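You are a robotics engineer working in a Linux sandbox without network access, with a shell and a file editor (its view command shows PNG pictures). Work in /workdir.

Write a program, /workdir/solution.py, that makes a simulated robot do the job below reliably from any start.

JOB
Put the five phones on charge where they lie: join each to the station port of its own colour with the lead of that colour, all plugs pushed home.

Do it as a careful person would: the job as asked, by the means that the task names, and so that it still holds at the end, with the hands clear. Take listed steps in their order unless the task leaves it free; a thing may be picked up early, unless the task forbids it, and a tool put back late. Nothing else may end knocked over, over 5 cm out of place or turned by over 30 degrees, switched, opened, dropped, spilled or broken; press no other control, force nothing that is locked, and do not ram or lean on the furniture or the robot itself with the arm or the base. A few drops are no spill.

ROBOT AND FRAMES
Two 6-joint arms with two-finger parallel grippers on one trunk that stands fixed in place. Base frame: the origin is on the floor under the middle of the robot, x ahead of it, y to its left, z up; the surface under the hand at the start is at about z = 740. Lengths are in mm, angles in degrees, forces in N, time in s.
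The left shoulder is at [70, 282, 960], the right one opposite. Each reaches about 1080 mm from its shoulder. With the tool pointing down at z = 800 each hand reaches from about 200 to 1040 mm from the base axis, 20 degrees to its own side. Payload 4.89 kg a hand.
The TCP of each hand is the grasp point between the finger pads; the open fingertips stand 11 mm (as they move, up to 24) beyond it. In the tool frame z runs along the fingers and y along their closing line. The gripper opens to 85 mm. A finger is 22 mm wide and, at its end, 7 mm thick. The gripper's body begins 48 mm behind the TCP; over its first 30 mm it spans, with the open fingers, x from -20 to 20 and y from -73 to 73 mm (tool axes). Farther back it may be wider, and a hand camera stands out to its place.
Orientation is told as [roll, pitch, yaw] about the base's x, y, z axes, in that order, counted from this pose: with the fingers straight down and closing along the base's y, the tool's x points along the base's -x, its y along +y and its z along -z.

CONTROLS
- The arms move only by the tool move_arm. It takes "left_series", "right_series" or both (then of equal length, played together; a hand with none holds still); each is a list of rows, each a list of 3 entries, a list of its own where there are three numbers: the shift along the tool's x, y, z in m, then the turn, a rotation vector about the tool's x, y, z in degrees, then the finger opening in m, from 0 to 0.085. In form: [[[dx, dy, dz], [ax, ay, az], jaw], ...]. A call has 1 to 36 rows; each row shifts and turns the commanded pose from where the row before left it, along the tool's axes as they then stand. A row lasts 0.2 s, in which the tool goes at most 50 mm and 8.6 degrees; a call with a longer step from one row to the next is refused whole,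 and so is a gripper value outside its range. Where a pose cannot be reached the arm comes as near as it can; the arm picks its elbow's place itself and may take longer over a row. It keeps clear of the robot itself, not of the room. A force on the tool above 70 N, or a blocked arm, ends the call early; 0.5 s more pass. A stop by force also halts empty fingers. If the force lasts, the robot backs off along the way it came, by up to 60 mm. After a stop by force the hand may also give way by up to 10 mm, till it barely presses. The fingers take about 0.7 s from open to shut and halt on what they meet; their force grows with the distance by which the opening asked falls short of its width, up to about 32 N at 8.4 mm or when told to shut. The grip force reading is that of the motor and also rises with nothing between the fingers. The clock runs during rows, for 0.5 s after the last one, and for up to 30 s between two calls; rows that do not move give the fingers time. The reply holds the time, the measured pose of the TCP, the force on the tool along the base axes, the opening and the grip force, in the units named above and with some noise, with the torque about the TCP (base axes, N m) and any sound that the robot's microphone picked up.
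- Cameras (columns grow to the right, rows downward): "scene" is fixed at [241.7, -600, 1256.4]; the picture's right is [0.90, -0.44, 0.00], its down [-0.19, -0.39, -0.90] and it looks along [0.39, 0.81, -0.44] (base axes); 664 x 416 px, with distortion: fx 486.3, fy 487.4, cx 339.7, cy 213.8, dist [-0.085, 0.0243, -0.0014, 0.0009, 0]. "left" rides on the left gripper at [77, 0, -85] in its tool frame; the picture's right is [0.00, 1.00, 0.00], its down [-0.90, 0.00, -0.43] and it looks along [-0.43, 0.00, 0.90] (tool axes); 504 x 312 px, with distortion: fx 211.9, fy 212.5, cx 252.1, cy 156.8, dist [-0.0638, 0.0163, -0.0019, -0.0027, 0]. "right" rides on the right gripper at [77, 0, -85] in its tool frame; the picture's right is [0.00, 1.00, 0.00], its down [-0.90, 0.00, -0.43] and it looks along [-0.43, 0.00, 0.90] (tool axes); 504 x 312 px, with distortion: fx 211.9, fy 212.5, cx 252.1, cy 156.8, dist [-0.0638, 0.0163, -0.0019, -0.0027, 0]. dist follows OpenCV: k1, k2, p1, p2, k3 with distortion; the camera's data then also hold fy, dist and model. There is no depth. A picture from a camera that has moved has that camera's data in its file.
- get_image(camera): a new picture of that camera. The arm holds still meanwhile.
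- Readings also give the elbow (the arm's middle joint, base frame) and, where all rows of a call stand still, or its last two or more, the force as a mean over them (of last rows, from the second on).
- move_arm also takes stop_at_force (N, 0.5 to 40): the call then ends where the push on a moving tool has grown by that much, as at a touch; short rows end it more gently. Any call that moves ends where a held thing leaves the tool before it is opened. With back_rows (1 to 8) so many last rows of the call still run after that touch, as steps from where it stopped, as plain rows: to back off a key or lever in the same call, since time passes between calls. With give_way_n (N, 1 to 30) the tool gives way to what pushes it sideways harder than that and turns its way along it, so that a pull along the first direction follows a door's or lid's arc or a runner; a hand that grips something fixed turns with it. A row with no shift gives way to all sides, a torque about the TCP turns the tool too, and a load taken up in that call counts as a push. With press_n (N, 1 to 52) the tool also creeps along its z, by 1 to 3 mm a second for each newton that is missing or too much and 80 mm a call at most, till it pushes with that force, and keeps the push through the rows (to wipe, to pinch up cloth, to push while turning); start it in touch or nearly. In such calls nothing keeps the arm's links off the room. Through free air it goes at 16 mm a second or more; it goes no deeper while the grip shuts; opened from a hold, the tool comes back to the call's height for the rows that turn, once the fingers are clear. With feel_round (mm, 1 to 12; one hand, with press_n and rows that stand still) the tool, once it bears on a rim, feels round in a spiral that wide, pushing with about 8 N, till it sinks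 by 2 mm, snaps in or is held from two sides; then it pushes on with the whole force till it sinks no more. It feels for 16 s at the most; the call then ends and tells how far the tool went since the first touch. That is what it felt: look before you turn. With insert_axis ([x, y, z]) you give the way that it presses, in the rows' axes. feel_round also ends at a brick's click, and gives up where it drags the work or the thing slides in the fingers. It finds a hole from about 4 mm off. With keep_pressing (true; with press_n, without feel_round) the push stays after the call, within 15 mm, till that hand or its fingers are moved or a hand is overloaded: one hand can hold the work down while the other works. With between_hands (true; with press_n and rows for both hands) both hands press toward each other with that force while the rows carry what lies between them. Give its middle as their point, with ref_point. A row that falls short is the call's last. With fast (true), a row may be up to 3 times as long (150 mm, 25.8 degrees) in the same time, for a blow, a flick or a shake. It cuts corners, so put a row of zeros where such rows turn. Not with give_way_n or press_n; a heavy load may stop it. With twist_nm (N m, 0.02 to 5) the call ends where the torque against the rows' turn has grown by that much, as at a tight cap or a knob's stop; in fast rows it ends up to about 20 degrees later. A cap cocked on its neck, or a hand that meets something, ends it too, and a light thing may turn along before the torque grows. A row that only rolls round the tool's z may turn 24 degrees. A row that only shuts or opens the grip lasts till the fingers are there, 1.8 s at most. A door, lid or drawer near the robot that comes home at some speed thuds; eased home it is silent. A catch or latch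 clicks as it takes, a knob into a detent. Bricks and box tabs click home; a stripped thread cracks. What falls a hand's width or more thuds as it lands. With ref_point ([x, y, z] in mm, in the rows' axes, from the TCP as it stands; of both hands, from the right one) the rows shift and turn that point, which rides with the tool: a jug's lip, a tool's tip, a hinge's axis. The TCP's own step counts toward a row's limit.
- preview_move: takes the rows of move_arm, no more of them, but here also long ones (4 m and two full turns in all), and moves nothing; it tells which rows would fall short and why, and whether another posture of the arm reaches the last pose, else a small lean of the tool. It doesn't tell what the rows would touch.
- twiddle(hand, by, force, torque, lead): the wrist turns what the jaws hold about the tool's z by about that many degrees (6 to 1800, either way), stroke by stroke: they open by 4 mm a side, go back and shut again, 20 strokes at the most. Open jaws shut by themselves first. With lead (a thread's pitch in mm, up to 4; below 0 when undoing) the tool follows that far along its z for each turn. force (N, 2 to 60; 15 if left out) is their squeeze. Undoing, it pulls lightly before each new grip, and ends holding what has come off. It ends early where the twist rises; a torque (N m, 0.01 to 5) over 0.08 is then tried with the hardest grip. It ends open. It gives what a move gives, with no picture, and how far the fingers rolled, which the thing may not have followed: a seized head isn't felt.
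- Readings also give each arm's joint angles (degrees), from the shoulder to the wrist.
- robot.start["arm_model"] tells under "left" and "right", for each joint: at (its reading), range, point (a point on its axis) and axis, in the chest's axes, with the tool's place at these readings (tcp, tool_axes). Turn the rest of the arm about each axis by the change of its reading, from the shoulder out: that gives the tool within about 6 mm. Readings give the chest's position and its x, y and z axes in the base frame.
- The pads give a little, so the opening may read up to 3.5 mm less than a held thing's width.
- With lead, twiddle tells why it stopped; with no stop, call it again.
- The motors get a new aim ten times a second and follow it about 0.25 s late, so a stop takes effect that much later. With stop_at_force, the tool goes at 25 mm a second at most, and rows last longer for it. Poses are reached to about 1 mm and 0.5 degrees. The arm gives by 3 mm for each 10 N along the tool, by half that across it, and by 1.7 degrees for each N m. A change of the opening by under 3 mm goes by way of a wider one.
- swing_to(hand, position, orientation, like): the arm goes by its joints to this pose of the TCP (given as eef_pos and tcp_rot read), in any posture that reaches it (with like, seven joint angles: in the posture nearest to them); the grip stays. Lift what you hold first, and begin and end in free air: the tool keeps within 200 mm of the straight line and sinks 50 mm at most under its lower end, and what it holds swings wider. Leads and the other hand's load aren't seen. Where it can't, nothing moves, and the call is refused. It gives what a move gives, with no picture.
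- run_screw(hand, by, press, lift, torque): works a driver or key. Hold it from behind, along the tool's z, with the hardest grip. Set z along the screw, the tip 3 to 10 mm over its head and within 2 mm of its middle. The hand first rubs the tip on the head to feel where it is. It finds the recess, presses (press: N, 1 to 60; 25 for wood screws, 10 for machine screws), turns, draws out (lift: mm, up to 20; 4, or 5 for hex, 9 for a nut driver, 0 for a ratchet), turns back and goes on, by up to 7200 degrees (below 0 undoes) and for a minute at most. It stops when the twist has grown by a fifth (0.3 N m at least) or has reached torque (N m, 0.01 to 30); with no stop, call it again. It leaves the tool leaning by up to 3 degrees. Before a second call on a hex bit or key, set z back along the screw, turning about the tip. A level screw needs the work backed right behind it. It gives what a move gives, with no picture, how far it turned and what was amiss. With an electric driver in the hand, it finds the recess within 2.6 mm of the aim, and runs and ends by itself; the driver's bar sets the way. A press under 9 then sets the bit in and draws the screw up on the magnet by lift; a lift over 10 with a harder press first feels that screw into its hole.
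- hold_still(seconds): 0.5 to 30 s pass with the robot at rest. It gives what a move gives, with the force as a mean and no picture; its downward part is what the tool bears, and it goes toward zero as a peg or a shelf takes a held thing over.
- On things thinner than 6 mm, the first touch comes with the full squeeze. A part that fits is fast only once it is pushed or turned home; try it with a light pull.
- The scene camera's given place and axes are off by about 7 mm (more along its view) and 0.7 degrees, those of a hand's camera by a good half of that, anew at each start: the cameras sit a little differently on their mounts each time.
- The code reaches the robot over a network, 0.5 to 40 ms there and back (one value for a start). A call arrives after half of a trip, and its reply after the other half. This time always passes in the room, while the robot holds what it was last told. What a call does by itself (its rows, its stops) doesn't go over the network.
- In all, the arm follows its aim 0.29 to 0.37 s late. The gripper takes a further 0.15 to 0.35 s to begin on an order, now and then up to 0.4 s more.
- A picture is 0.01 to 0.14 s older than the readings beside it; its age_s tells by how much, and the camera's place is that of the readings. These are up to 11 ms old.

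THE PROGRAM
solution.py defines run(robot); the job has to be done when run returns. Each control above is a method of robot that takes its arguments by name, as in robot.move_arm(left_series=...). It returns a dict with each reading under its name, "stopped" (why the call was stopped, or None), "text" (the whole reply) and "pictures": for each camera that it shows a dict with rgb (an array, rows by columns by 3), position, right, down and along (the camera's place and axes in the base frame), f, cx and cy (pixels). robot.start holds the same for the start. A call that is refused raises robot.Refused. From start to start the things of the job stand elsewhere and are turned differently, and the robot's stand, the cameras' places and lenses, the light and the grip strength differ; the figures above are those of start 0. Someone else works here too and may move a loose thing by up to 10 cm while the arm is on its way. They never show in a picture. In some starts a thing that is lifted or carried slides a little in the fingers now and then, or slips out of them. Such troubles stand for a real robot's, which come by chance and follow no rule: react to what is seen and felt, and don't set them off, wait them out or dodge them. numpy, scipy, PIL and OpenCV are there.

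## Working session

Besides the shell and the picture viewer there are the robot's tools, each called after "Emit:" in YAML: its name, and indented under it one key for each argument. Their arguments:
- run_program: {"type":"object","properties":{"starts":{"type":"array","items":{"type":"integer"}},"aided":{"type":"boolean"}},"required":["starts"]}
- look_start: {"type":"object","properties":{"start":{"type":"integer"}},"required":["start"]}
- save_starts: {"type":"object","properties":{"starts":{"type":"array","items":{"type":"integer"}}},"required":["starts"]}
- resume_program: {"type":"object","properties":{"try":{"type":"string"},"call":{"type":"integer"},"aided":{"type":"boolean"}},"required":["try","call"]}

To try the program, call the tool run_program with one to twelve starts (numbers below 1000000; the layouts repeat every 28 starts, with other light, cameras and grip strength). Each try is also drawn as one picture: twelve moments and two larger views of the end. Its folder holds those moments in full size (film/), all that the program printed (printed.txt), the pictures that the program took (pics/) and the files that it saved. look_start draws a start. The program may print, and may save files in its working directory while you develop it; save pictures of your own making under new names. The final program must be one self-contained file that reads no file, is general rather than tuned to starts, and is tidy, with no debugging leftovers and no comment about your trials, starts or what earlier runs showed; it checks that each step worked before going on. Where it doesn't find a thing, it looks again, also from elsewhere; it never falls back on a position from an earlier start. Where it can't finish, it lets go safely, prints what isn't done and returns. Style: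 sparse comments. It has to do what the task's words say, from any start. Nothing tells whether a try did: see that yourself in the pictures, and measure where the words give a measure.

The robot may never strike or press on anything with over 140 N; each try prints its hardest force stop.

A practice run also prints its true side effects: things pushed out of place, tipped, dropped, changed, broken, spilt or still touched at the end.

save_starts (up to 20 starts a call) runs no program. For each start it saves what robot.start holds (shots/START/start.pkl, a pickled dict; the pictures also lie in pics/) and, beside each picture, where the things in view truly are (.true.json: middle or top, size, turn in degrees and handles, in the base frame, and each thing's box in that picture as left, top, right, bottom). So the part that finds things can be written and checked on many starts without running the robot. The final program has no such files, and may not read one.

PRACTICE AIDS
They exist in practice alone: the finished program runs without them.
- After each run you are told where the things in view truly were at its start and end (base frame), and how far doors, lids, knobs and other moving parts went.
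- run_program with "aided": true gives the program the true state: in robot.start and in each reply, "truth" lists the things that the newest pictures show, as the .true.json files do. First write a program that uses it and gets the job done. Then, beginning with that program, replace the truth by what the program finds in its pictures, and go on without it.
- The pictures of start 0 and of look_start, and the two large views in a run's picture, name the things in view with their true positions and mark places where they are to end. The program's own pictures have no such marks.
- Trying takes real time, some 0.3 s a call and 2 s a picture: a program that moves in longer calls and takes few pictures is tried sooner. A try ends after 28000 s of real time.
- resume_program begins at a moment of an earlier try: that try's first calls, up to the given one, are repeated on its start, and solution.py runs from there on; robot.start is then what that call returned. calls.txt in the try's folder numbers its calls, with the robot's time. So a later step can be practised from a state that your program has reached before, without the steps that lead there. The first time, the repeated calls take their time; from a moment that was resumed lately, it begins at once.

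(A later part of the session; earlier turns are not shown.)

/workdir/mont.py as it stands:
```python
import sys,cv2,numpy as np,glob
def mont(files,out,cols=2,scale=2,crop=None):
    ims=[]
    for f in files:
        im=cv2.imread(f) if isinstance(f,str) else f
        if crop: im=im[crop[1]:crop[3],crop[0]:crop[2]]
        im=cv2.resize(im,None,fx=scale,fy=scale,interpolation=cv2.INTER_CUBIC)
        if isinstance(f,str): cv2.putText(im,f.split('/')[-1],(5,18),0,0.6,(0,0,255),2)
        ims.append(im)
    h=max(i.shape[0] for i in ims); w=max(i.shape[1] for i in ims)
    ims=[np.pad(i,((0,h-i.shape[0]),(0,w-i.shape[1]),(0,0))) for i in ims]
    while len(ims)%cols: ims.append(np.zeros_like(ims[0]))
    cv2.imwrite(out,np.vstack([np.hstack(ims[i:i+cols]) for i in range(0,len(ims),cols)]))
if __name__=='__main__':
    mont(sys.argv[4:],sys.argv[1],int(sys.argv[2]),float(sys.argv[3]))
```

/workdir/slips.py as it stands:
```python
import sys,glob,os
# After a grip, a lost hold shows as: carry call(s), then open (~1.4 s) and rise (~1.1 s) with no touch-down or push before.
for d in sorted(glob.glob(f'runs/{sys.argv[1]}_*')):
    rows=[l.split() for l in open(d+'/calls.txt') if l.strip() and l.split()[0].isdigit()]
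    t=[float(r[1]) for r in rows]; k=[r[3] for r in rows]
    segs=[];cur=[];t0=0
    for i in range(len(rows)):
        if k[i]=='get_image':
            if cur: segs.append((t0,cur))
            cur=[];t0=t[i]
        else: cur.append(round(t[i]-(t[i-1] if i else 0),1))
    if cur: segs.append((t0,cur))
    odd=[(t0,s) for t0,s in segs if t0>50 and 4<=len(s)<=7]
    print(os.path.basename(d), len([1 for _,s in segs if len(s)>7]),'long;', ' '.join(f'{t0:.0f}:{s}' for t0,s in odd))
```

View /workdir/v/z.png

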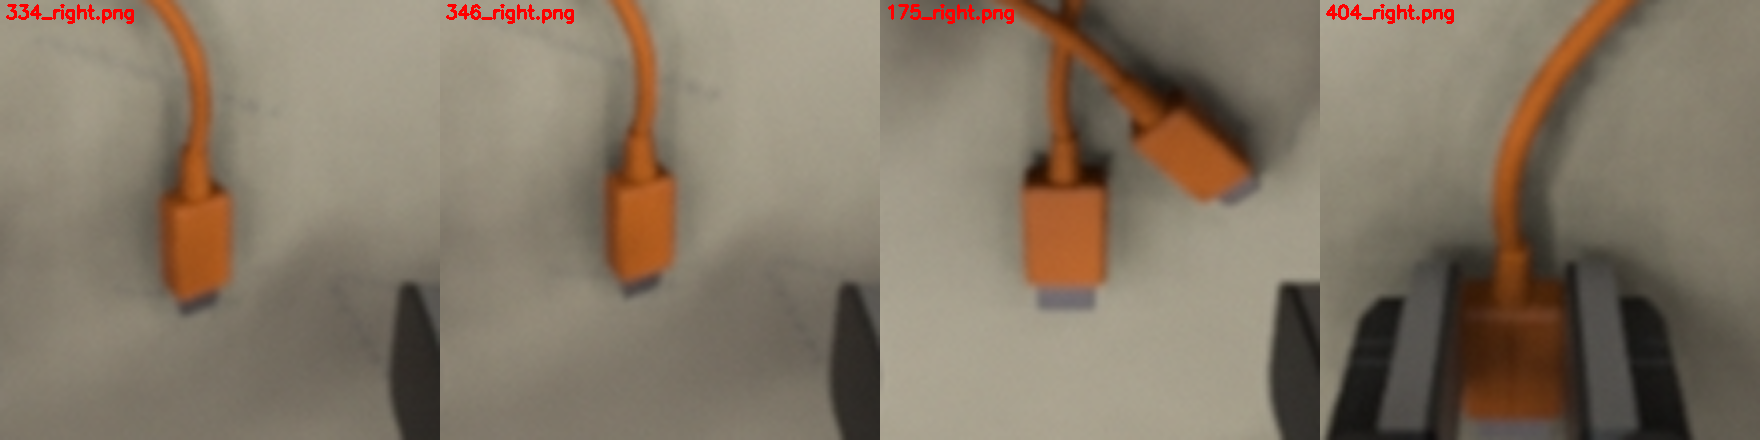

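Emit:
run_program:
  starts: [7022,7023,7024,7025,7026,7027,123456,250015,333323,480209,654321,900019]

```text
start 7022: the program ran to its end; ended at 502 s after 273 calls; force stops 0; side effects: none; picture: runs/027_start7022/film.png
truly, at the start (base frame, mm): red charging lead middle [712.0, 454.0, 742.0]; small red plug middle [799.0, 419.0, 744.0], turned -128.0 degrees; wide red plug middle [765.0, 377.0, 744.0], turned -128.0 degrees; green charging lead middle [669.0, 314.0, 742.0]; small green plug middle [763.0, 307.0, 744.0], turned -110.0 degrees; wide green plug middle [744.0, 257.0, 744.0], turned -110.0 degrees; yellow charging lead middle [654.0, 203.0, 742.0]; small yellow plug middle [747.0, 211.0, 744.0], turned -102.0 degrees; wide yellow plug middle [736.0, 158.0, 744.0], turned -102.0 degrees; orange charging lead middle [661.0, 64.0, 742.0]; small orange plug middle [754.0, 49.0, 744.0], turned -116.0 degrees; wide orange plug middle [730.0, 0.0, 744.0], turned -116.0 degrees; blue charging lead middle [558.0, -35.0, 742.0]; small blue plug middle [649.0, -11.0, 744.0], turned -91.0 degrees; wide blue plug middle [647.0, -65.0, 744.0], turned -91.0 degrees; orange cased phone middle [887.0, -42.0, 809.0], turned -90.0 degrees
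truly, at the end (base frame, mm): red charging lead middle [726.0, 360.0, 773.0]; small red plug middle [799.0, 454.0, 809.0], turned -90.0 degrees; wide red plug middle [807.0, 268.0, 772.0], turned -90.0 degrees; green charging lead middle [717.0, 176.0, 767.0]; small green plug middle [798.0, 206.0, 808.0], turned -90.0 degrees; wide green plug middle [807.0, 144.0, 772.0], turned -90.0 degrees; yellow charging lead middle [727.0, 358.0, 769.0]; small yellow plug middle [798.0, 330.0, 809.0], turned -90.0 degrees; wide yellow plug middle [807.0, 391.0, 773.0], turned -89.0 degrees; orange charging lead middle [727.0, -13.0, 769.0]; small orange plug middle [798.0, -42.0, 809.0], turned -90.0 degrees; wide orange plug middle [807.0, 20.0, 772.0], turned -90.0 degrees; blue charging lead middle [725.0, -12.0, 773.0]; small blue plug middle [798.0, 81.0, 809.0], turned -90.0 degrees; wide blue plug middle [807.0, -104.0, 772.0], turned -90.0 degrees; purple phone body middle [713.0, -329.0, 754.0], turned -92.0 degrees
All five phones are on charge.

start 7023: the program ran to its end; ended at 610 s after 329 calls; force stops 0; side effects: none; picture: runs/027_start7023/film.png
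truly, at the start (base frame, mm): red charging lead middle [657.0, 455.0, 742.0]; small red plug middle [751.0, 457.0, 744.0], turned -105.0 degrees; wide red plug middle [736.0, 405.0, 744.0], turned -105.0 degrees; green charging lead middle [611.0, 274.0, 742.0]; small green plug middle [701.0, 304.0, 744.0], turned -88.0 degrees; wide green plug middle [702.0, 250.0, 744.0], turned -88.0 degrees; yellow charging lead middle [664.0, 138.0, 742.0]; small yellow plug middle [738.0, 195.0, 744.0], turned -69.0 degrees; wide yellow plug middle [757.0, 145.0, 744.0], turned -69.0 degrees; orange charging lead middle [605.0, 102.0, 744.0]; small orange plug middle [697.0, 108.0, 747.0], turned -105.0 degrees; wide orange plug middle [688.0, 50.0, 744.0], turned -106.0 degrees; blue charging lead middle [680.0, -74.0, 742.0]; small blue plug middle [771.0, -96.0, 744.0], turned -120.0 degrees; wide blue plug middle [743.0, -142.0, 744.0], turned -120.0 degrees; orange cased phone middle [887.0, -42.0, 809.0], turned -90.0 degrees
truly, at the end (base frame, mm): red charging lead middle [726.0, 360.0, 772.0]; small red plug middle [799.0, 454.0, 809.0], turned -90.0 degrees; wide red plug middle [807.0, 268.0, 772.0], turned -90.0 degrees; green charging lead middle [717.0, 175.0, 768.0]; small green plug middle [798.0, 205.0, 809.0], turned -90.0 degrees; wide green plug middle [807.0, 144.0, 772.0], turned -90.0 degrees; yellow charging lead middle [727.0, 358.0, 768.0]; small yellow plug middle [798.0, 330.0, 808.0], turned -90.0 degrees; wide yellow plug middle [807.0, 392.0, 772.0], turned -90.0 degrees; orange charging lead middle [727.0, -12.0, 769.0]; small orange plug middle [798.0, -42.0, 809.0], turned -90.0 degrees; wide orange plug middle [807.0, 20.0, 772.0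], turned -90.0 degrees; blue charging lead middle [726.0, -12.0, 772.0]; small blue plug middle [798.0, 81.0, 809.0], turned -90.0 degrees; wide blue plug middle [807.0, -104.0, 772.0], turned -90.0 degrees; purple phone body middle [713.0, -329.0, 754.0], turned -92.0 degrees
All five phones are on charge.

start 7024: the program ran to its end; ended at 492 s after 269 calls; force stops 0; side effects: none; picture: runs/027_start7024/film.png
truly, at the start (base frame, mm): red charging lead middle [562.0, 421.0, 742.0]; small red plug middle [652.0, 449.0, 744.0], turned -89.0 degrees; wide red plug middle [652.0, 395.0, 744.0], turned -89.0 degrees; green charging lead middle [578.0, 296.0, 742.0]; small green plug middle [671.0, 312.0, 744.0], turned -97.0 degrees; wide green plug middle [664.0, 258.0, 744.0], turned -97.0 degrees; yellow charging lead middle [624.0, 123.0, 742.0]; small yellow plug middle [705.0, 171.0, 744.0], turned -76.0 degrees; wide yellow plug middle [718.0, 119.0, 744.0], turned -76.0 degrees; orange charging lead middle [637.0, -9.0, 742.0]; small orange plug middle [704.0, 56.0, 744.0], turned -62.0 degrees; wide orange plug middle [729.0, 8.0, 744.0], turned -62.0 degrees; blue charging lead middle [553.0, -56.0, 743.0]; small blue plug middle [646.0, -30.0, 745.0], turned -90.0 degrees; wide blue plug middle [640.0, -86.0, 744.0], turned -90.0 degrees; orange cased phone middle [837.0, -42.0, 809.0], turned -90.0 degrees
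truly, at the end (base frame, mm): red charging lead middle [676.0, 360.0, 773.0]; small red plug middle [749.0, 454.0, 809.0], turned -90.0 degrees; wide red plug middle [757.0, 268.0, 772.0], turned -90.0 degrees; green charging lead middle [667.0, 175.0, 768.0]; small green plug middle [748.0, 206.0, 809.0], turned -90.0 degrees; wide green plug middle [757.0, 144.0, 772.0], turned -90.0 degrees; yellow charging lead middle [677.0, 361.0, 769.0]; small yellow plug middle [748.0, 330.0, 809.0], turned -90.0 degrees; wide yellow plug middle [757.0, 392.0, 772.0], turned -90.0 degrees; orange charging lead middle [677.0, -13.0, 768.0]; small orange plug middle [748.0, -42.0, 809.0], turned -90.0 degrees; wide orange plug middle [757.0, 20.0, 772.0], turned -90.0 degrees; blue charging lead middle [676.0, -12.0, 772.0]; small blue plug middle [748.0, 82.0, 809.0], turned -90.0 degrees; wide blue plug middle [757.0, -104.0, 772.0], turned -90.0 degrees; purple phone body middle [663.0, -329.0, 754.0], turned -92.0 degrees
All five phones are on charge.

start 7025: the program ran to its end; ended at 513 s after 284 calls; force stops 0; side effects: none; picture: runs/027_start7025/film.png
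truly, at the start (base frame, mm): red charging lead middle [683.0, 360.0, 742.0]; small red plug middle [758.0, 417.0, 744.0], turned -69.0 degrees; wide red plug middle [777.0, 366.0, 744.0], turned -69.0 degrees; green charging lead middle [690.0, 197.0, 742.0]; small green plug middle [756.0, 264.0, 744.0], turned -61.0 degrees; wide green plug middle [782.0, 216.0, 744.0], turned -61.0 degrees; yellow charging lead middle [748.0, 75.0, 742.0]; small yellow plug middle [801.0, 154.0, 744.0], turned -50.0 degrees; wide yellow plug middle [835.0, 112.0, 744.0], turned -50.0 degrees; orange charging lead middle [699.0, 23.0, 743.0]; small orange plug middle [793.0, 20.0, 745.0], turned -108.0 degrees; wide orange plug middle [776.0, -31.0, 744.0], turned -108.0 degrees; blue charging lead middle [743.0, -130.0, 742.0]; small blue plug middle [836.0, -145.0, 744.0], turned -115.0 degrees; wide blue plug middle [812.0, -194.0, 744.0], turned -115.0 degrees; orange cased phone middle [937.0, -92.0, 809.0], turned -90.0 degrees
truly, at the end (base frame, mm): red charging lead middle [776.0, 310.0, 773.0]; small red plug middle [848.0, 403.0, 809.0], turned -90.0 degrees; wide red plug middle [857.0, 218.0, 772.0], turned -90.0 degrees; green charging lead middle [767.0, 124.0, 768.0]; small green plug middle [848.0, 155.0, 809.0], turned -90.0 degrees; wide green plug middle [857.0, 94.0, 772.0], turned -90.0 degrees; yellow charging lead middle [777.0, 306.0, 768.0]; small yellow plug middle [848.0, 280.0, 809.0], turned -90.0 degrees; wide yellow plug middle [857.0, 342.0, 772.0], turned -90.0 degrees; orange charging lead middle [777.0, -61.0, 768.0]; wide orange plug middle [857.0, -31.0, 772.0], turned -90.0 degrees; blue charging lead middle [776.0, -62.0, 772.0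]; purple phone body middle [763.0, -379.0, 754.0], turned -92.0 degrees; press pad middle [763.0, -531.0, 752.0], turned -88.0 degrees; parts mat middle [825.0, -455.0, 745.0], turned -90.0 degrees
All five phones are on charge.

start 7026: the program ran to its end; ended at 553 s after 296 calls; force stops 0; side effects: none; picture: runs/027_start7026/film.png
truly, at the start (base frame, mm): red charging lead middle [597.0, 329.0, 742.0]; small red plug middle [690.0, 347.0, 744.0], turned -96.0 degrees; wide red plug middle [683.0, 293.0, 744.0], turned -96.0 degrees; green charging lead middle [651.0, 149.0, 742.0]; small green plug middle [724.0, 209.0, 744.0], turned -67.0 degrees; wide green plug middle [745.0, 159.0, 744.0], turned -67.0 degrees; yellow charging lead middle [621.0, 54.0, 742.0]; small yellow plug middle [706.0, 96.0, 744.0], turned -80.0 degrees; wide yellow plug middle [712.0, 43.0, 744.0], turned -81.0 degrees; orange charging lead middle [618.0, -33.0, 743.0]; small orange plug middle [706.0, -26.0, 744.0], turned -105.0 degrees; wide orange plug middle [702.0, -87.0, 744.0], turned -111.0 degrees; blue charging lead middle [666.0, -132.0, 742.0]; small blue plug middle [759.0, -141.0, 744.0], turned -111.0 degrees; wide blue plug middle [739.0, -191.0, 744.0], turned -111.0 degrees; purple phone body middle [713.0, -429.0, 754.0], turned -92.0 degrees
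truly, at the end (base frame, mm): red charging lead middle [726.0, 260.0, 772.0]; small red plug middle [799.0, 354.0, 809.0], turned -90.0 degrees; wide red plug middle [807.0, 168.0, 772.0], turned -90.0 degrees; green charging lead middle [717.0, 75.0, 768.0]; small green plug middle [798.0, 106.0, 809.0], turned -90.0 degrees; wide green plug middle [807.0, 44.0, 772.0], turned -90.0 degrees; yellow charging lead middle [727.0, 261.0, 769.0]; small yellow plug middle [798.0, 230.0, 809.0], turned -90.0 degrees; wide yellow plug middle [807.0, 292.0, 772.0], turned -90.0 degrees; orange charging lead middle [727.0, -115.0, 768.0]; small orange plug middle [798.0, -142.0, 809.0], turned -90.0 degrees; wide orange plug middle [807.0, -80.0, 771.0], turned -90.0 degrees; blue charging lead middle [726.0, -112.0, 773.0]; small blue plug middle [798.0, -18.0, 809.0], turned -90.0 degrees; wide blue plug middle [807.0, -204.0, 772.0], turned -90.0 degrees; purple phone body middle [713.0, -429.0, 754.0], turned -92.0 degrees
All five phones are on charge.

start 7027: the program ran to its end; ended at 504 s after 282 calls; force stops 0; side effects: none; picture: runs/027_start7027/film.png
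truly, at the start (base frame, mm): red charging lead middle [616.0, 390.0, 742.0]; small red plug middle [708.0, 369.0, 744.0], turned -119.0 degrees; wide red plug middle [680.0, 322.0, 744.0], turned -119.0 degrees; green charging lead middle [659.0, 247.0, 742.0]; small green plug middle [751.0, 264.0, 744.0], turned -96.0 degrees; wide green plug middle [745.0, 210.0, 744.0], turned -96.0 degrees; yellow charging lead middle [744.0, 238.0, 744.0]; small yellow plug middle [835.0, 223.0, 744.0], turned -113.0 degrees; wide yellow plug middle [814.0, 174.0, 744.0], turned -113.0 degrees; orange charging lead middle [663.0, 56.0, 742.0]; small orange plug middle [755.0, 36.0, 744.0], turned -119.0 degrees; wide orange plug middle [728.0, -11.0, 744.0], turned -119.0 degrees; blue charging lead middle [690.0, -161.0, 742.0]; small blue plug middle [754.0, -93.0, 744.0], turned -60.0 degrees; wide blue plug middle [781.0, -140.0, 744.0], turned -60.0 degrees; purple phone body middle [763.0, -379.0, 754.0], turned -92.0 degrees
truly, at the end (base frame, mm): red charging lead middle [776.0, 310.0, 771.0]; small red plug middle [849.0, 403.0, 809.0], turned -90.0 degrees; wide red plug middle [857.0, 218.0, 772.0], turned -90.0 degrees; green charging lead middle [767.0, 126.0, 767.0]; small green plug middle [848.0, 156.0, 809.0], turned -90.0 degrees; wide green plug middle [857.0, 94.0, 771.0], turned -90.0 degrees; yellow charging lead middle [778.0, 315.0, 769.0]; small yellow plug middle [848.0, 280.0, 809.0], turned -90.0 degrees; wide yellow plug middle [857.0, 342.0, 772.0], turned -90.0 degrees; orange charging lead middle [776.0, -60.0, 768.0]; small orange plug middle [848.0, -92.0, 808.0], turned -90.0 degrees; wide orange plug middle [857.0, -30.0, 772.0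], turned -90.0 degrees; blue charging lead middle [776.0, -61.0, 772.0]; small blue plug middle [848.0, 32.0, 809.0], turned -90.0 degrees; wide blue plug middle [857.0, -154.0, 772.0], turned -90.0 degrees; purple phone body middle [763.0, -379.0, 754.0], turned -92.0 degrees
All five phones are on charge.

start 123456: the program ran to its end; ended at 547 s after 296 calls; force stops 0; side effects: none; picture: runs/027_start123456/film.png
truly, at the start (base frame, mm): red charging lead middle [752.0, 441.0, 742.0]; small red plug middle [845.0, 426.0, 744.0], turned -116.0 degrees; wide red plug middle [821.0, 378.0, 744.0], turned -116.0 degrees; green charging lead middle [701.0, 264.0, 742.0]; small green plug middle [788.0, 301.0, 744.0], turned -84.0 degrees; wide green plug middle [793.0, 247.0, 744.0], turned -84.0 degrees; yellow charging lead middle [708.0, 150.0, 742.0]; small yellow plug middle [792.0, 173.0, 744.0], turned -79.0 degrees; wide yellow plug middle [802.0, 120.0, 744.0], turned -79.0 degrees; orange charging lead middle [670.0, 44.0, 742.0]; small orange plug middle [736.0, 108.0, 744.0], turned -61.0 degrees; wide orange plug middle [763.0, 66.0, 744.0], turned -64.0 degrees; blue charging lead middle [631.0, -86.0, 742.0]; small blue plug middle [699.0, -43.0, 744.0], turned -77.0 degrees; wide blue plug middle [730.0, -66.0, 744.0], turned -70.0 degrees; orange cased phone middle [937.0, -42.0, 809.0], turned -90.0 degrees
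truly, at the end (base frame, mm): red charging lead middle [777.0, 361.0, 771.0]; small red plug middle [848.0, 454.0, 809.0], turned -90.0 degrees; wide red plug middle [857.0, 268.0, 772.0], turned -90.0 degrees; green charging lead middle [767.0, 175.0, 768.0]; small green plug middle [848.0, 206.0, 809.0], turned -90.0 degrees; wide green plug middle [857.0, 144.0, 772.0], turned -90.0 degrees; yellow charging lead middle [777.0, 364.0, 768.0]; small yellow plug middle [848.0, 330.0, 809.0], turned -90.0 degrees; wide yellow plug middle [857.0, 392.0, 772.0], turned -90.0 degrees; orange charging lead middle [777.0, -13.0, 769.0]; small orange plug middle [848.0, -42.0, 809.0], turned -90.0 degrees; wide orange plug middle [857.0, 20.0, 772.0], turned -90.0 degrees; blue charging lead middle [776.0, -11.0, 773.0]; small blue plug middle [848.0, 82.0, 809.0], turned -90.0 degrees; wide blue plug middle [857.0, -104.0, 772.0], turned -90.0 degrees; purple phone body middle [763.0, -329.0, 754.0], turned -92.0 degrees
All five phones are on charge.

start 250015: the program ran to its end; ended at 520 s after 288 calls; force stops 0; side effects: none; picture: runs/027_start250015/film.png
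truly, at the start (base frame, mm): red charging lead middle [686.0, 284.0, 742.0]; small red plug middle [753.0, 355.0, 744.0], turned -59.0 degrees; wide red plug middle [772.0, 306.0, 744.0], turned -59.0 degrees; green charging lead middle [675.0, 178.0, 742.0]; small green plug middle [757.0, 203.0, 744.0], turned -91.0 degrees; wide green plug middle [770.0, 172.0, 744.0], turned -83.0 degrees; yellow charging lead middle [692.0, 75.0, 742.0]; small yellow plug middle [786.0, 86.0, 744.0], turned -100.0 degrees; wide yellow plug middle [776.0, 33.0, 744.0], turned -100.0 degrees; orange charging lead middle [637.0, -55.0, 742.0]; small orange plug middle [723.0, -16.0, 744.0], turned -82.0 degrees; wide orange plug middle [730.0, -69.0, 744.0], turned -82.0 degrees; blue charging lead middle [674.0, -183.0, 742.0]; small blue plug middle [760.0, -147.0, 744.0], turned -84.0 degrees; wide blue plug middle [766.0, -201.0, 744.0], turned -84.0 degrees; yellow cased phone middle [883.0, 230.0, 809.0], turned -90.0 degrees
truly, at the end (base frame, mm): red charging lead middle [726.0, 260.0, 773.0]; small red plug middle [798.0, 354.0, 809.0], turned -90.0 degrees; wide red plug middle [807.0, 168.0, 772.0], turned -90.0 degrees; green charging lead middle [717.0, 75.0, 768.0]; small green plug middle [798.0, 106.0, 809.0], turned -90.0 degrees; wide green plug middle [807.0, 44.0, 772.0], turned -90.0 degrees; yellow charging lead middle [727.0, 258.0, 768.0]; small yellow plug middle [798.0, 229.0, 809.0], turned -90.0 degrees; wide yellow plug middle [807.0, 292.0, 772.0], turned -90.0 degrees; orange charging lead middle [727.0, -112.0, 767.0]; small orange plug middle [798.0, -143.0, 808.0], turned -90.0 degrees; wide orange plug middle [807.0, -80.0, 772.0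], turned -90.0 degrees; blue charging lead middle [726.0, -112.0, 772.0]; small blue plug middle [798.0, -18.0, 809.0], turned -90.0 degrees; wide blue plug middle [807.0, -204.0, 772.0], turned -90.0 degrees; purple phone body middle [713.0, -429.0, 754.0], turned -92.0 degrees
All five phones are on charge.

start 333323: the program ran to its end; ended at 554 s after 303 calls; force stops 0; side effects: none; picture: runs/027_start333323/film.png
truly, at the start (base frame, mm): red charging lead middle [700.0, 309.0, 742.0]; small red plug middle [777.0, 363.0, 744.0], turned -71.0 degrees; wide red plug middle [794.0, 312.0, 744.0], turned -71.0 degrees; green charging lead middle [702.0, 212.0, 742.0]; small green plug middle [796.0, 219.0, 744.0], turned -103.0 degrees; wide green plug middle [784.0, 166.0, 744.0], turned -103.0 degrees; yellow charging lead middle [745.0, 41.0, 743.0]; small yellow plug middle [824.0, 90.0, 744.0], turned -76.0 degrees; wide yellow plug middle [839.0, 38.0, 744.0], turned -76.0 degrees; orange charging lead middle [707.0, -7.0, 743.0]; small orange plug middle [799.0, -20.0, 745.0], turned -115.0 degrees; wide orange plug middle [778.0, -68.0, 744.0], turned -114.0 degrees; blue charging lead middle [653.0, -175.0, 742.0]; small blue plug middle [739.0, -138.0, 744.0], turned -83.0 degrees; wide blue plug middle [745.0, -192.0, 744.0], turned -83.0 degrees; red cased phone middle [938.0, 354.0, 809.0], turned -90.0 degrees
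truly, at the end (base frame, mm): red charging lead middle [776.0, 260.0, 774.0]; small red plug middle [849.0, 354.0, 809.0], turned -90.0 degrees; wide red plug middle [857.0, 168.0, 772.0], turned -90.0 degrees; green charging lead middle [767.0, 75.0, 768.0]; small green plug middle [848.0, 106.0, 809.0], turned -90.0 degrees; wide green plug middle [857.0, 44.0, 772.0], turned -90.0 degrees; yellow charging lead middle [777.0, 257.0, 768.0]; small yellow plug middle [848.0, 230.0, 809.0], turned -90.0 degrees; wide yellow plug middle [857.0, 292.0, 772.0], turned -90.0 degrees; orange charging lead middle [769.0, -117.0, 768.0]; small orange plug middle [848.0, -141.0, 809.0], turned 90.0 degrees; wide orange plug middle [857.0, -80.0, 773.0], turned 90.0 degrees; blue charging lead middle [776.0, -112.0, 774.0]; small blue plug middle [848.0, -17.0, 809.0], turned -90.0 degrees; wide blue plug middle [857.0, -204.0, 772.0], turned -90.0 degrees; purple phone body middle [763.0, -429.0, 754.0], turned -92.0 degrees
All five phones are on charge.

start 480209: the program ran to its end; ended at 525 s after 292 calls; force stops 0; side effects: none; picture: runs/027_start480209/film.png
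truly, at the start (base frame, mm): red charging lead middle [617.0, 326.0, 742.0]; small red plug middle [712.0, 327.0, 744.0], turned -106.0 degrees; wide red plug middle [696.0, 275.0, 744.0], turned -106.0 degrees; green charging lead middle [575.0, 163.0, 742.0]; small green plug middle [660.0, 206.0, 744.0], turned -78.0 degrees; wide green plug middle [667.0, 152.0, 744.0], turned -79.0 degrees; yellow charging lead middle [654.0, 146.0, 744.0]; small yellow plug middle [739.0, 181.0, 744.0], turned -84.0 degrees; wide yellow plug middle [747.0, 129.0, 745.0], turned -85.0 degrees; orange charging lead middle [648.0, 96.0, 744.0]; small orange plug middle [740.0, 75.0, 744.0], turned -119.0 degrees; wide orange plug middle [713.0, 29.0, 744.0], turned -119.0 degrees; blue charging lead middle [619.0, -35.0, 742.0]; small blue plug middle [709.0, -62.0, 744.0], turned -123.0 degrees; wide blue plug middle [679.0, -107.0, 744.0], turned -123.0 degrees; yellow cased phone middle [838.0, 230.0, 809.0], turned -90.0 degrees
truly, at the end (base frame, mm): red charging lead middle [676.0, 260.0, 772.0]; small red plug middle [749.0, 353.0, 809.0], turned -90.0 degrees; wide red plug middle [757.0, 168.0, 772.0], turned -90.0 degrees; green charging lead middle [667.0, 76.0, 768.0]; small green plug middle [748.0, 106.0, 809.0], turned -90.0 degrees; wide green plug middle [757.0, 44.0, 772.0], turned -90.0 degrees; yellow charging lead middle [677.0, 261.0, 769.0]; small yellow plug middle [748.0, 230.0, 809.0], turned -90.0 degrees; wide yellow plug middle [757.0, 292.0, 772.0], turned -90.0 degrees; orange charging lead middle [676.0, -110.0, 767.0]; small orange plug middle [748.0, -141.0, 808.0], turned -91.0 degrees; wide orange plug middle [757.0, -80.0, 772.0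], turned -90.0 degrees; blue charging lead middle [676.0, -111.0, 772.0]; small blue plug middle [748.0, -18.0, 809.0], turned -90.0 degrees; wide blue plug middle [757.0, -204.0, 772.0], turned -90.0 degrees; purple phone body middle [663.0, -429.0, 754.0], turned -92.0 degrees
All five phones are on charge.

start 654321: the program ran to its end; ended at 497 s after 271 calls; force stops 0; side effects: none; picture: runs/027_start654321/film.png
truly, at the start (base frame, mm): red charging lead middle [720.0, 376.0, 742.0]; small red plug middle [806.0, 414.0, 744.0], turned -82.0 degrees; wide red plug middle [812.0, 361.0, 744.0], turned -82.0 degrees; green charging lead middle [750.0, 277.0, 742.0]; small green plug middle [834.0, 320.0, 744.0], turned -80.0 degrees; wide green plug middle [843.0, 267.0, 744.0], turned -80.0 degrees; yellow charging lead middle [714.0, 126.0, 742.0]; small yellow plug middle [784.0, 189.0, 744.0], turned -64.0 degrees; wide yellow plug middle [807.0, 140.0, 744.0], turned -64.0 degrees; orange charging lead middle [638.0, 75.0, 743.0]; small orange plug middle [725.0, 114.0, 745.0], turned -82.0 degrees; wide orange plug middle [730.0, 60.0, 744.0], turned -82.0 degrees; blue charging lead middle [758.0, -25.0, 742.0]; small blue plug middle [850.0, -8.0, 744.0], turned -95.0 degrees; wide blue plug middle [844.0, -61.0, 744.0], turned -95.0 degrees; purple phone body middle [763.0, -379.0, 754.0], turned -92.0 degrees
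truly, at the end (base frame, mm): red charging lead middle [776.0, 310.0, 773.0]; small red plug middle [849.0, 404.0, 809.0], turned -90.0 degrees; wide red plug middle [857.0, 218.0, 772.0], turned -90.0 degrees; green charging lead middle [767.0, 126.0, 768.0]; small green plug middle [848.0, 156.0, 809.0], turned -90.0 degrees; wide green plug middle [857.0, 94.0, 772.0], turned -90.0 degrees; yellow charging lead middle [777.0, 307.0, 768.0]; small yellow plug middle [848.0, 280.0, 809.0], turned -90.0 degrees; wide yellow plug middle [857.0, 342.0, 772.0], turned -90.0 degrees; orange charging lead middle [777.0, -61.0, 769.0]; small orange plug middle [848.0, -92.0, 809.0], turned -90.0 degrees; wide orange plug middle [857.0, -30.0, 772.0], turned -90.0 degrees; blue charging lead middle [776.0, -61.0, 772.0]; small blue plug middle [848.0, 32.0, 808.0], turned -90.0 degrees; wide blue plug middle [857.0, -154.0, 772.0], turned -90.0 degrees; purple phone body middle [763.0, -379.0, 754.0], turned -92.0 degrees
All five phones are on charge.

start 900019: the program ran to its end; ended at 608 s after 330 calls; force stops 0; side effects: none; picture: runs/027_start900019/film.png
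truly, at the start (base frame, mm): red charging lead middle [575.0, 422.0, 742.0]; small red plug middle [669.0, 420.0, 744.0], turned -107.0 degrees; wide red plug middle [653.0, 369.0, 744.0], turned -107.0 degrees; green charging lead middle [523.0, 205.0, 743.0]; small green plug middle [617.0, 252.0, 744.0], turned -77.0 degrees; wide green plug middle [605.0, 185.0, 745.0], turned -78.0 degrees; yellow charging lead middle [518.0, 125.0, 744.0]; small yellow plug middle [605.0, 151.0, 744.0], turned -89.0 degrees; wide yellow plug middle [610.0, 100.0, 744.0], turned -90.0 degrees; orange charging lead middle [596.0, 35.0, 742.0]; small orange plug middle [689.0, 51.0, 744.0], turned -97.0 degrees; wide orange plug middle [682.0, -3.0, 744.0], turned -97.0 degrees; blue charging lead middle [560.0, -106.0, 742.0]; small blue plug middle [653.0, -88.0, 744.0], turned -95.0 degrees; wide blue plug middle [647.0, -142.0, 744.0], turned -95.0 degrees; red cased phone middle [788.0, 404.0, 809.0], turned -90.0 degrees
truly, at the end (base frame, mm): red charging lead middle [629.0, 312.0, 773.0]; small red plug middle [699.0, 404.0, 809.0], turned 90.0 degrees; wide red plug middle [707.0, 218.0, 772.0], turned 90.0 degrees; green charging lead middle [617.0, 123.0, 768.0]; small green plug middle [698.0, 156.0, 809.0], turned -90.0 degrees; wide green plug middle [707.0, 94.0, 772.0], turned -90.0 degrees; yellow charging lead middle [628.0, 315.0, 768.0]; small yellow plug middle [698.0, 280.0, 809.0], turned -90.0 degrees; wide yellow plug middle [707.0, 342.0, 772.0], turned -90.0 degrees; orange charging lead middle [627.0, -62.0, 769.0]; small orange plug middle [698.0, -92.0, 809.0], turned -90.0 degrees; wide orange plug middle [707.0, -30.0, 772.0], turned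 -90.0 degrees; blue charging lead middle [626.0, -62.0, 772.0]; small blue plug middle [698.0, 32.0, 809.0], turned -90.0 degrees; wide blue plug middle [707.0, -154.0, 772.0], turned -90.0 degrees; purple phone body middle [613.0, -379.0, 754.0], turned -92.0 degrees
All five phones are on charge.
```

```bash
cd /workdir && md5sum solution.py final_025.py runs/025_start7000/solution.py runs/026_start7011/solution.py runs/027_start900019/solution.py && python3 slips.py 027 && cat runs/02[567]_*/printed.txt | sort | uniq -c && python3 mont.py v/chk27.png 2 1.5 $(ls runs/027_start7025/pics/*.png | tail -5 | head -2)
```

```text
5be53a822fa4db98c99965151dcc760d  solution.py
5be53a822fa4db98c99965151dcc760d  final_025.py
5be53a822fa4db98c99965151dcc760d  runs/025_start7000/solution.py
5be53a822fa4db98c99965151dcc760d  runs/026_start7011/solution.py
5be53a822fa4db98c99965151dcc760d  runs/027_start900019/solution.py
027_start123456 11 long; 168:[2.2, 1.7, 0.9, 1.6] 432:[2.2, 1.7, 0.9, 1.7]
027_start250015 11 long; 
027_start333323 12 long; 76:[2.3, 1.4, 0.9, 1.6]
027_start480209 11 long; 360:[2.2, 1.8, 0.9, 1.7]
027_start654321 11 long; 
027_start7022 11 long; 148:[2.4, 1.8, 0.9, 1.9] 223:[2.3, 1.5, 0.9, 1.7] 309:[2.4, 1.7, 0.9, 1.9]
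027_start7023 12 long; 161:[2.8, 1.5, 1.1, 1.6] 212:[2.4, 1.6, 0.9, 1.3, 1.3, 2.9] 262:[2.3, 1.5, 0.9, 1.5, 1.4, 2.3]
027_start7024 11 long; 
027_start7025 11 long; 
027_start7026 12 long; 228:[2.4, 1.8, 0.9, 1.9]
027_start7027 11 long; 160:[2.3, 1.7, 0.8, 1.6] 315:[2.1, 1.8, 0.8, 1.8]
027_start900019 13 long; 272:[2.4, 1.5, 0.8, 1.7] 324:[2.3, 1.4, 0.9, 1.6]
     36 All five phones are on charge.
```

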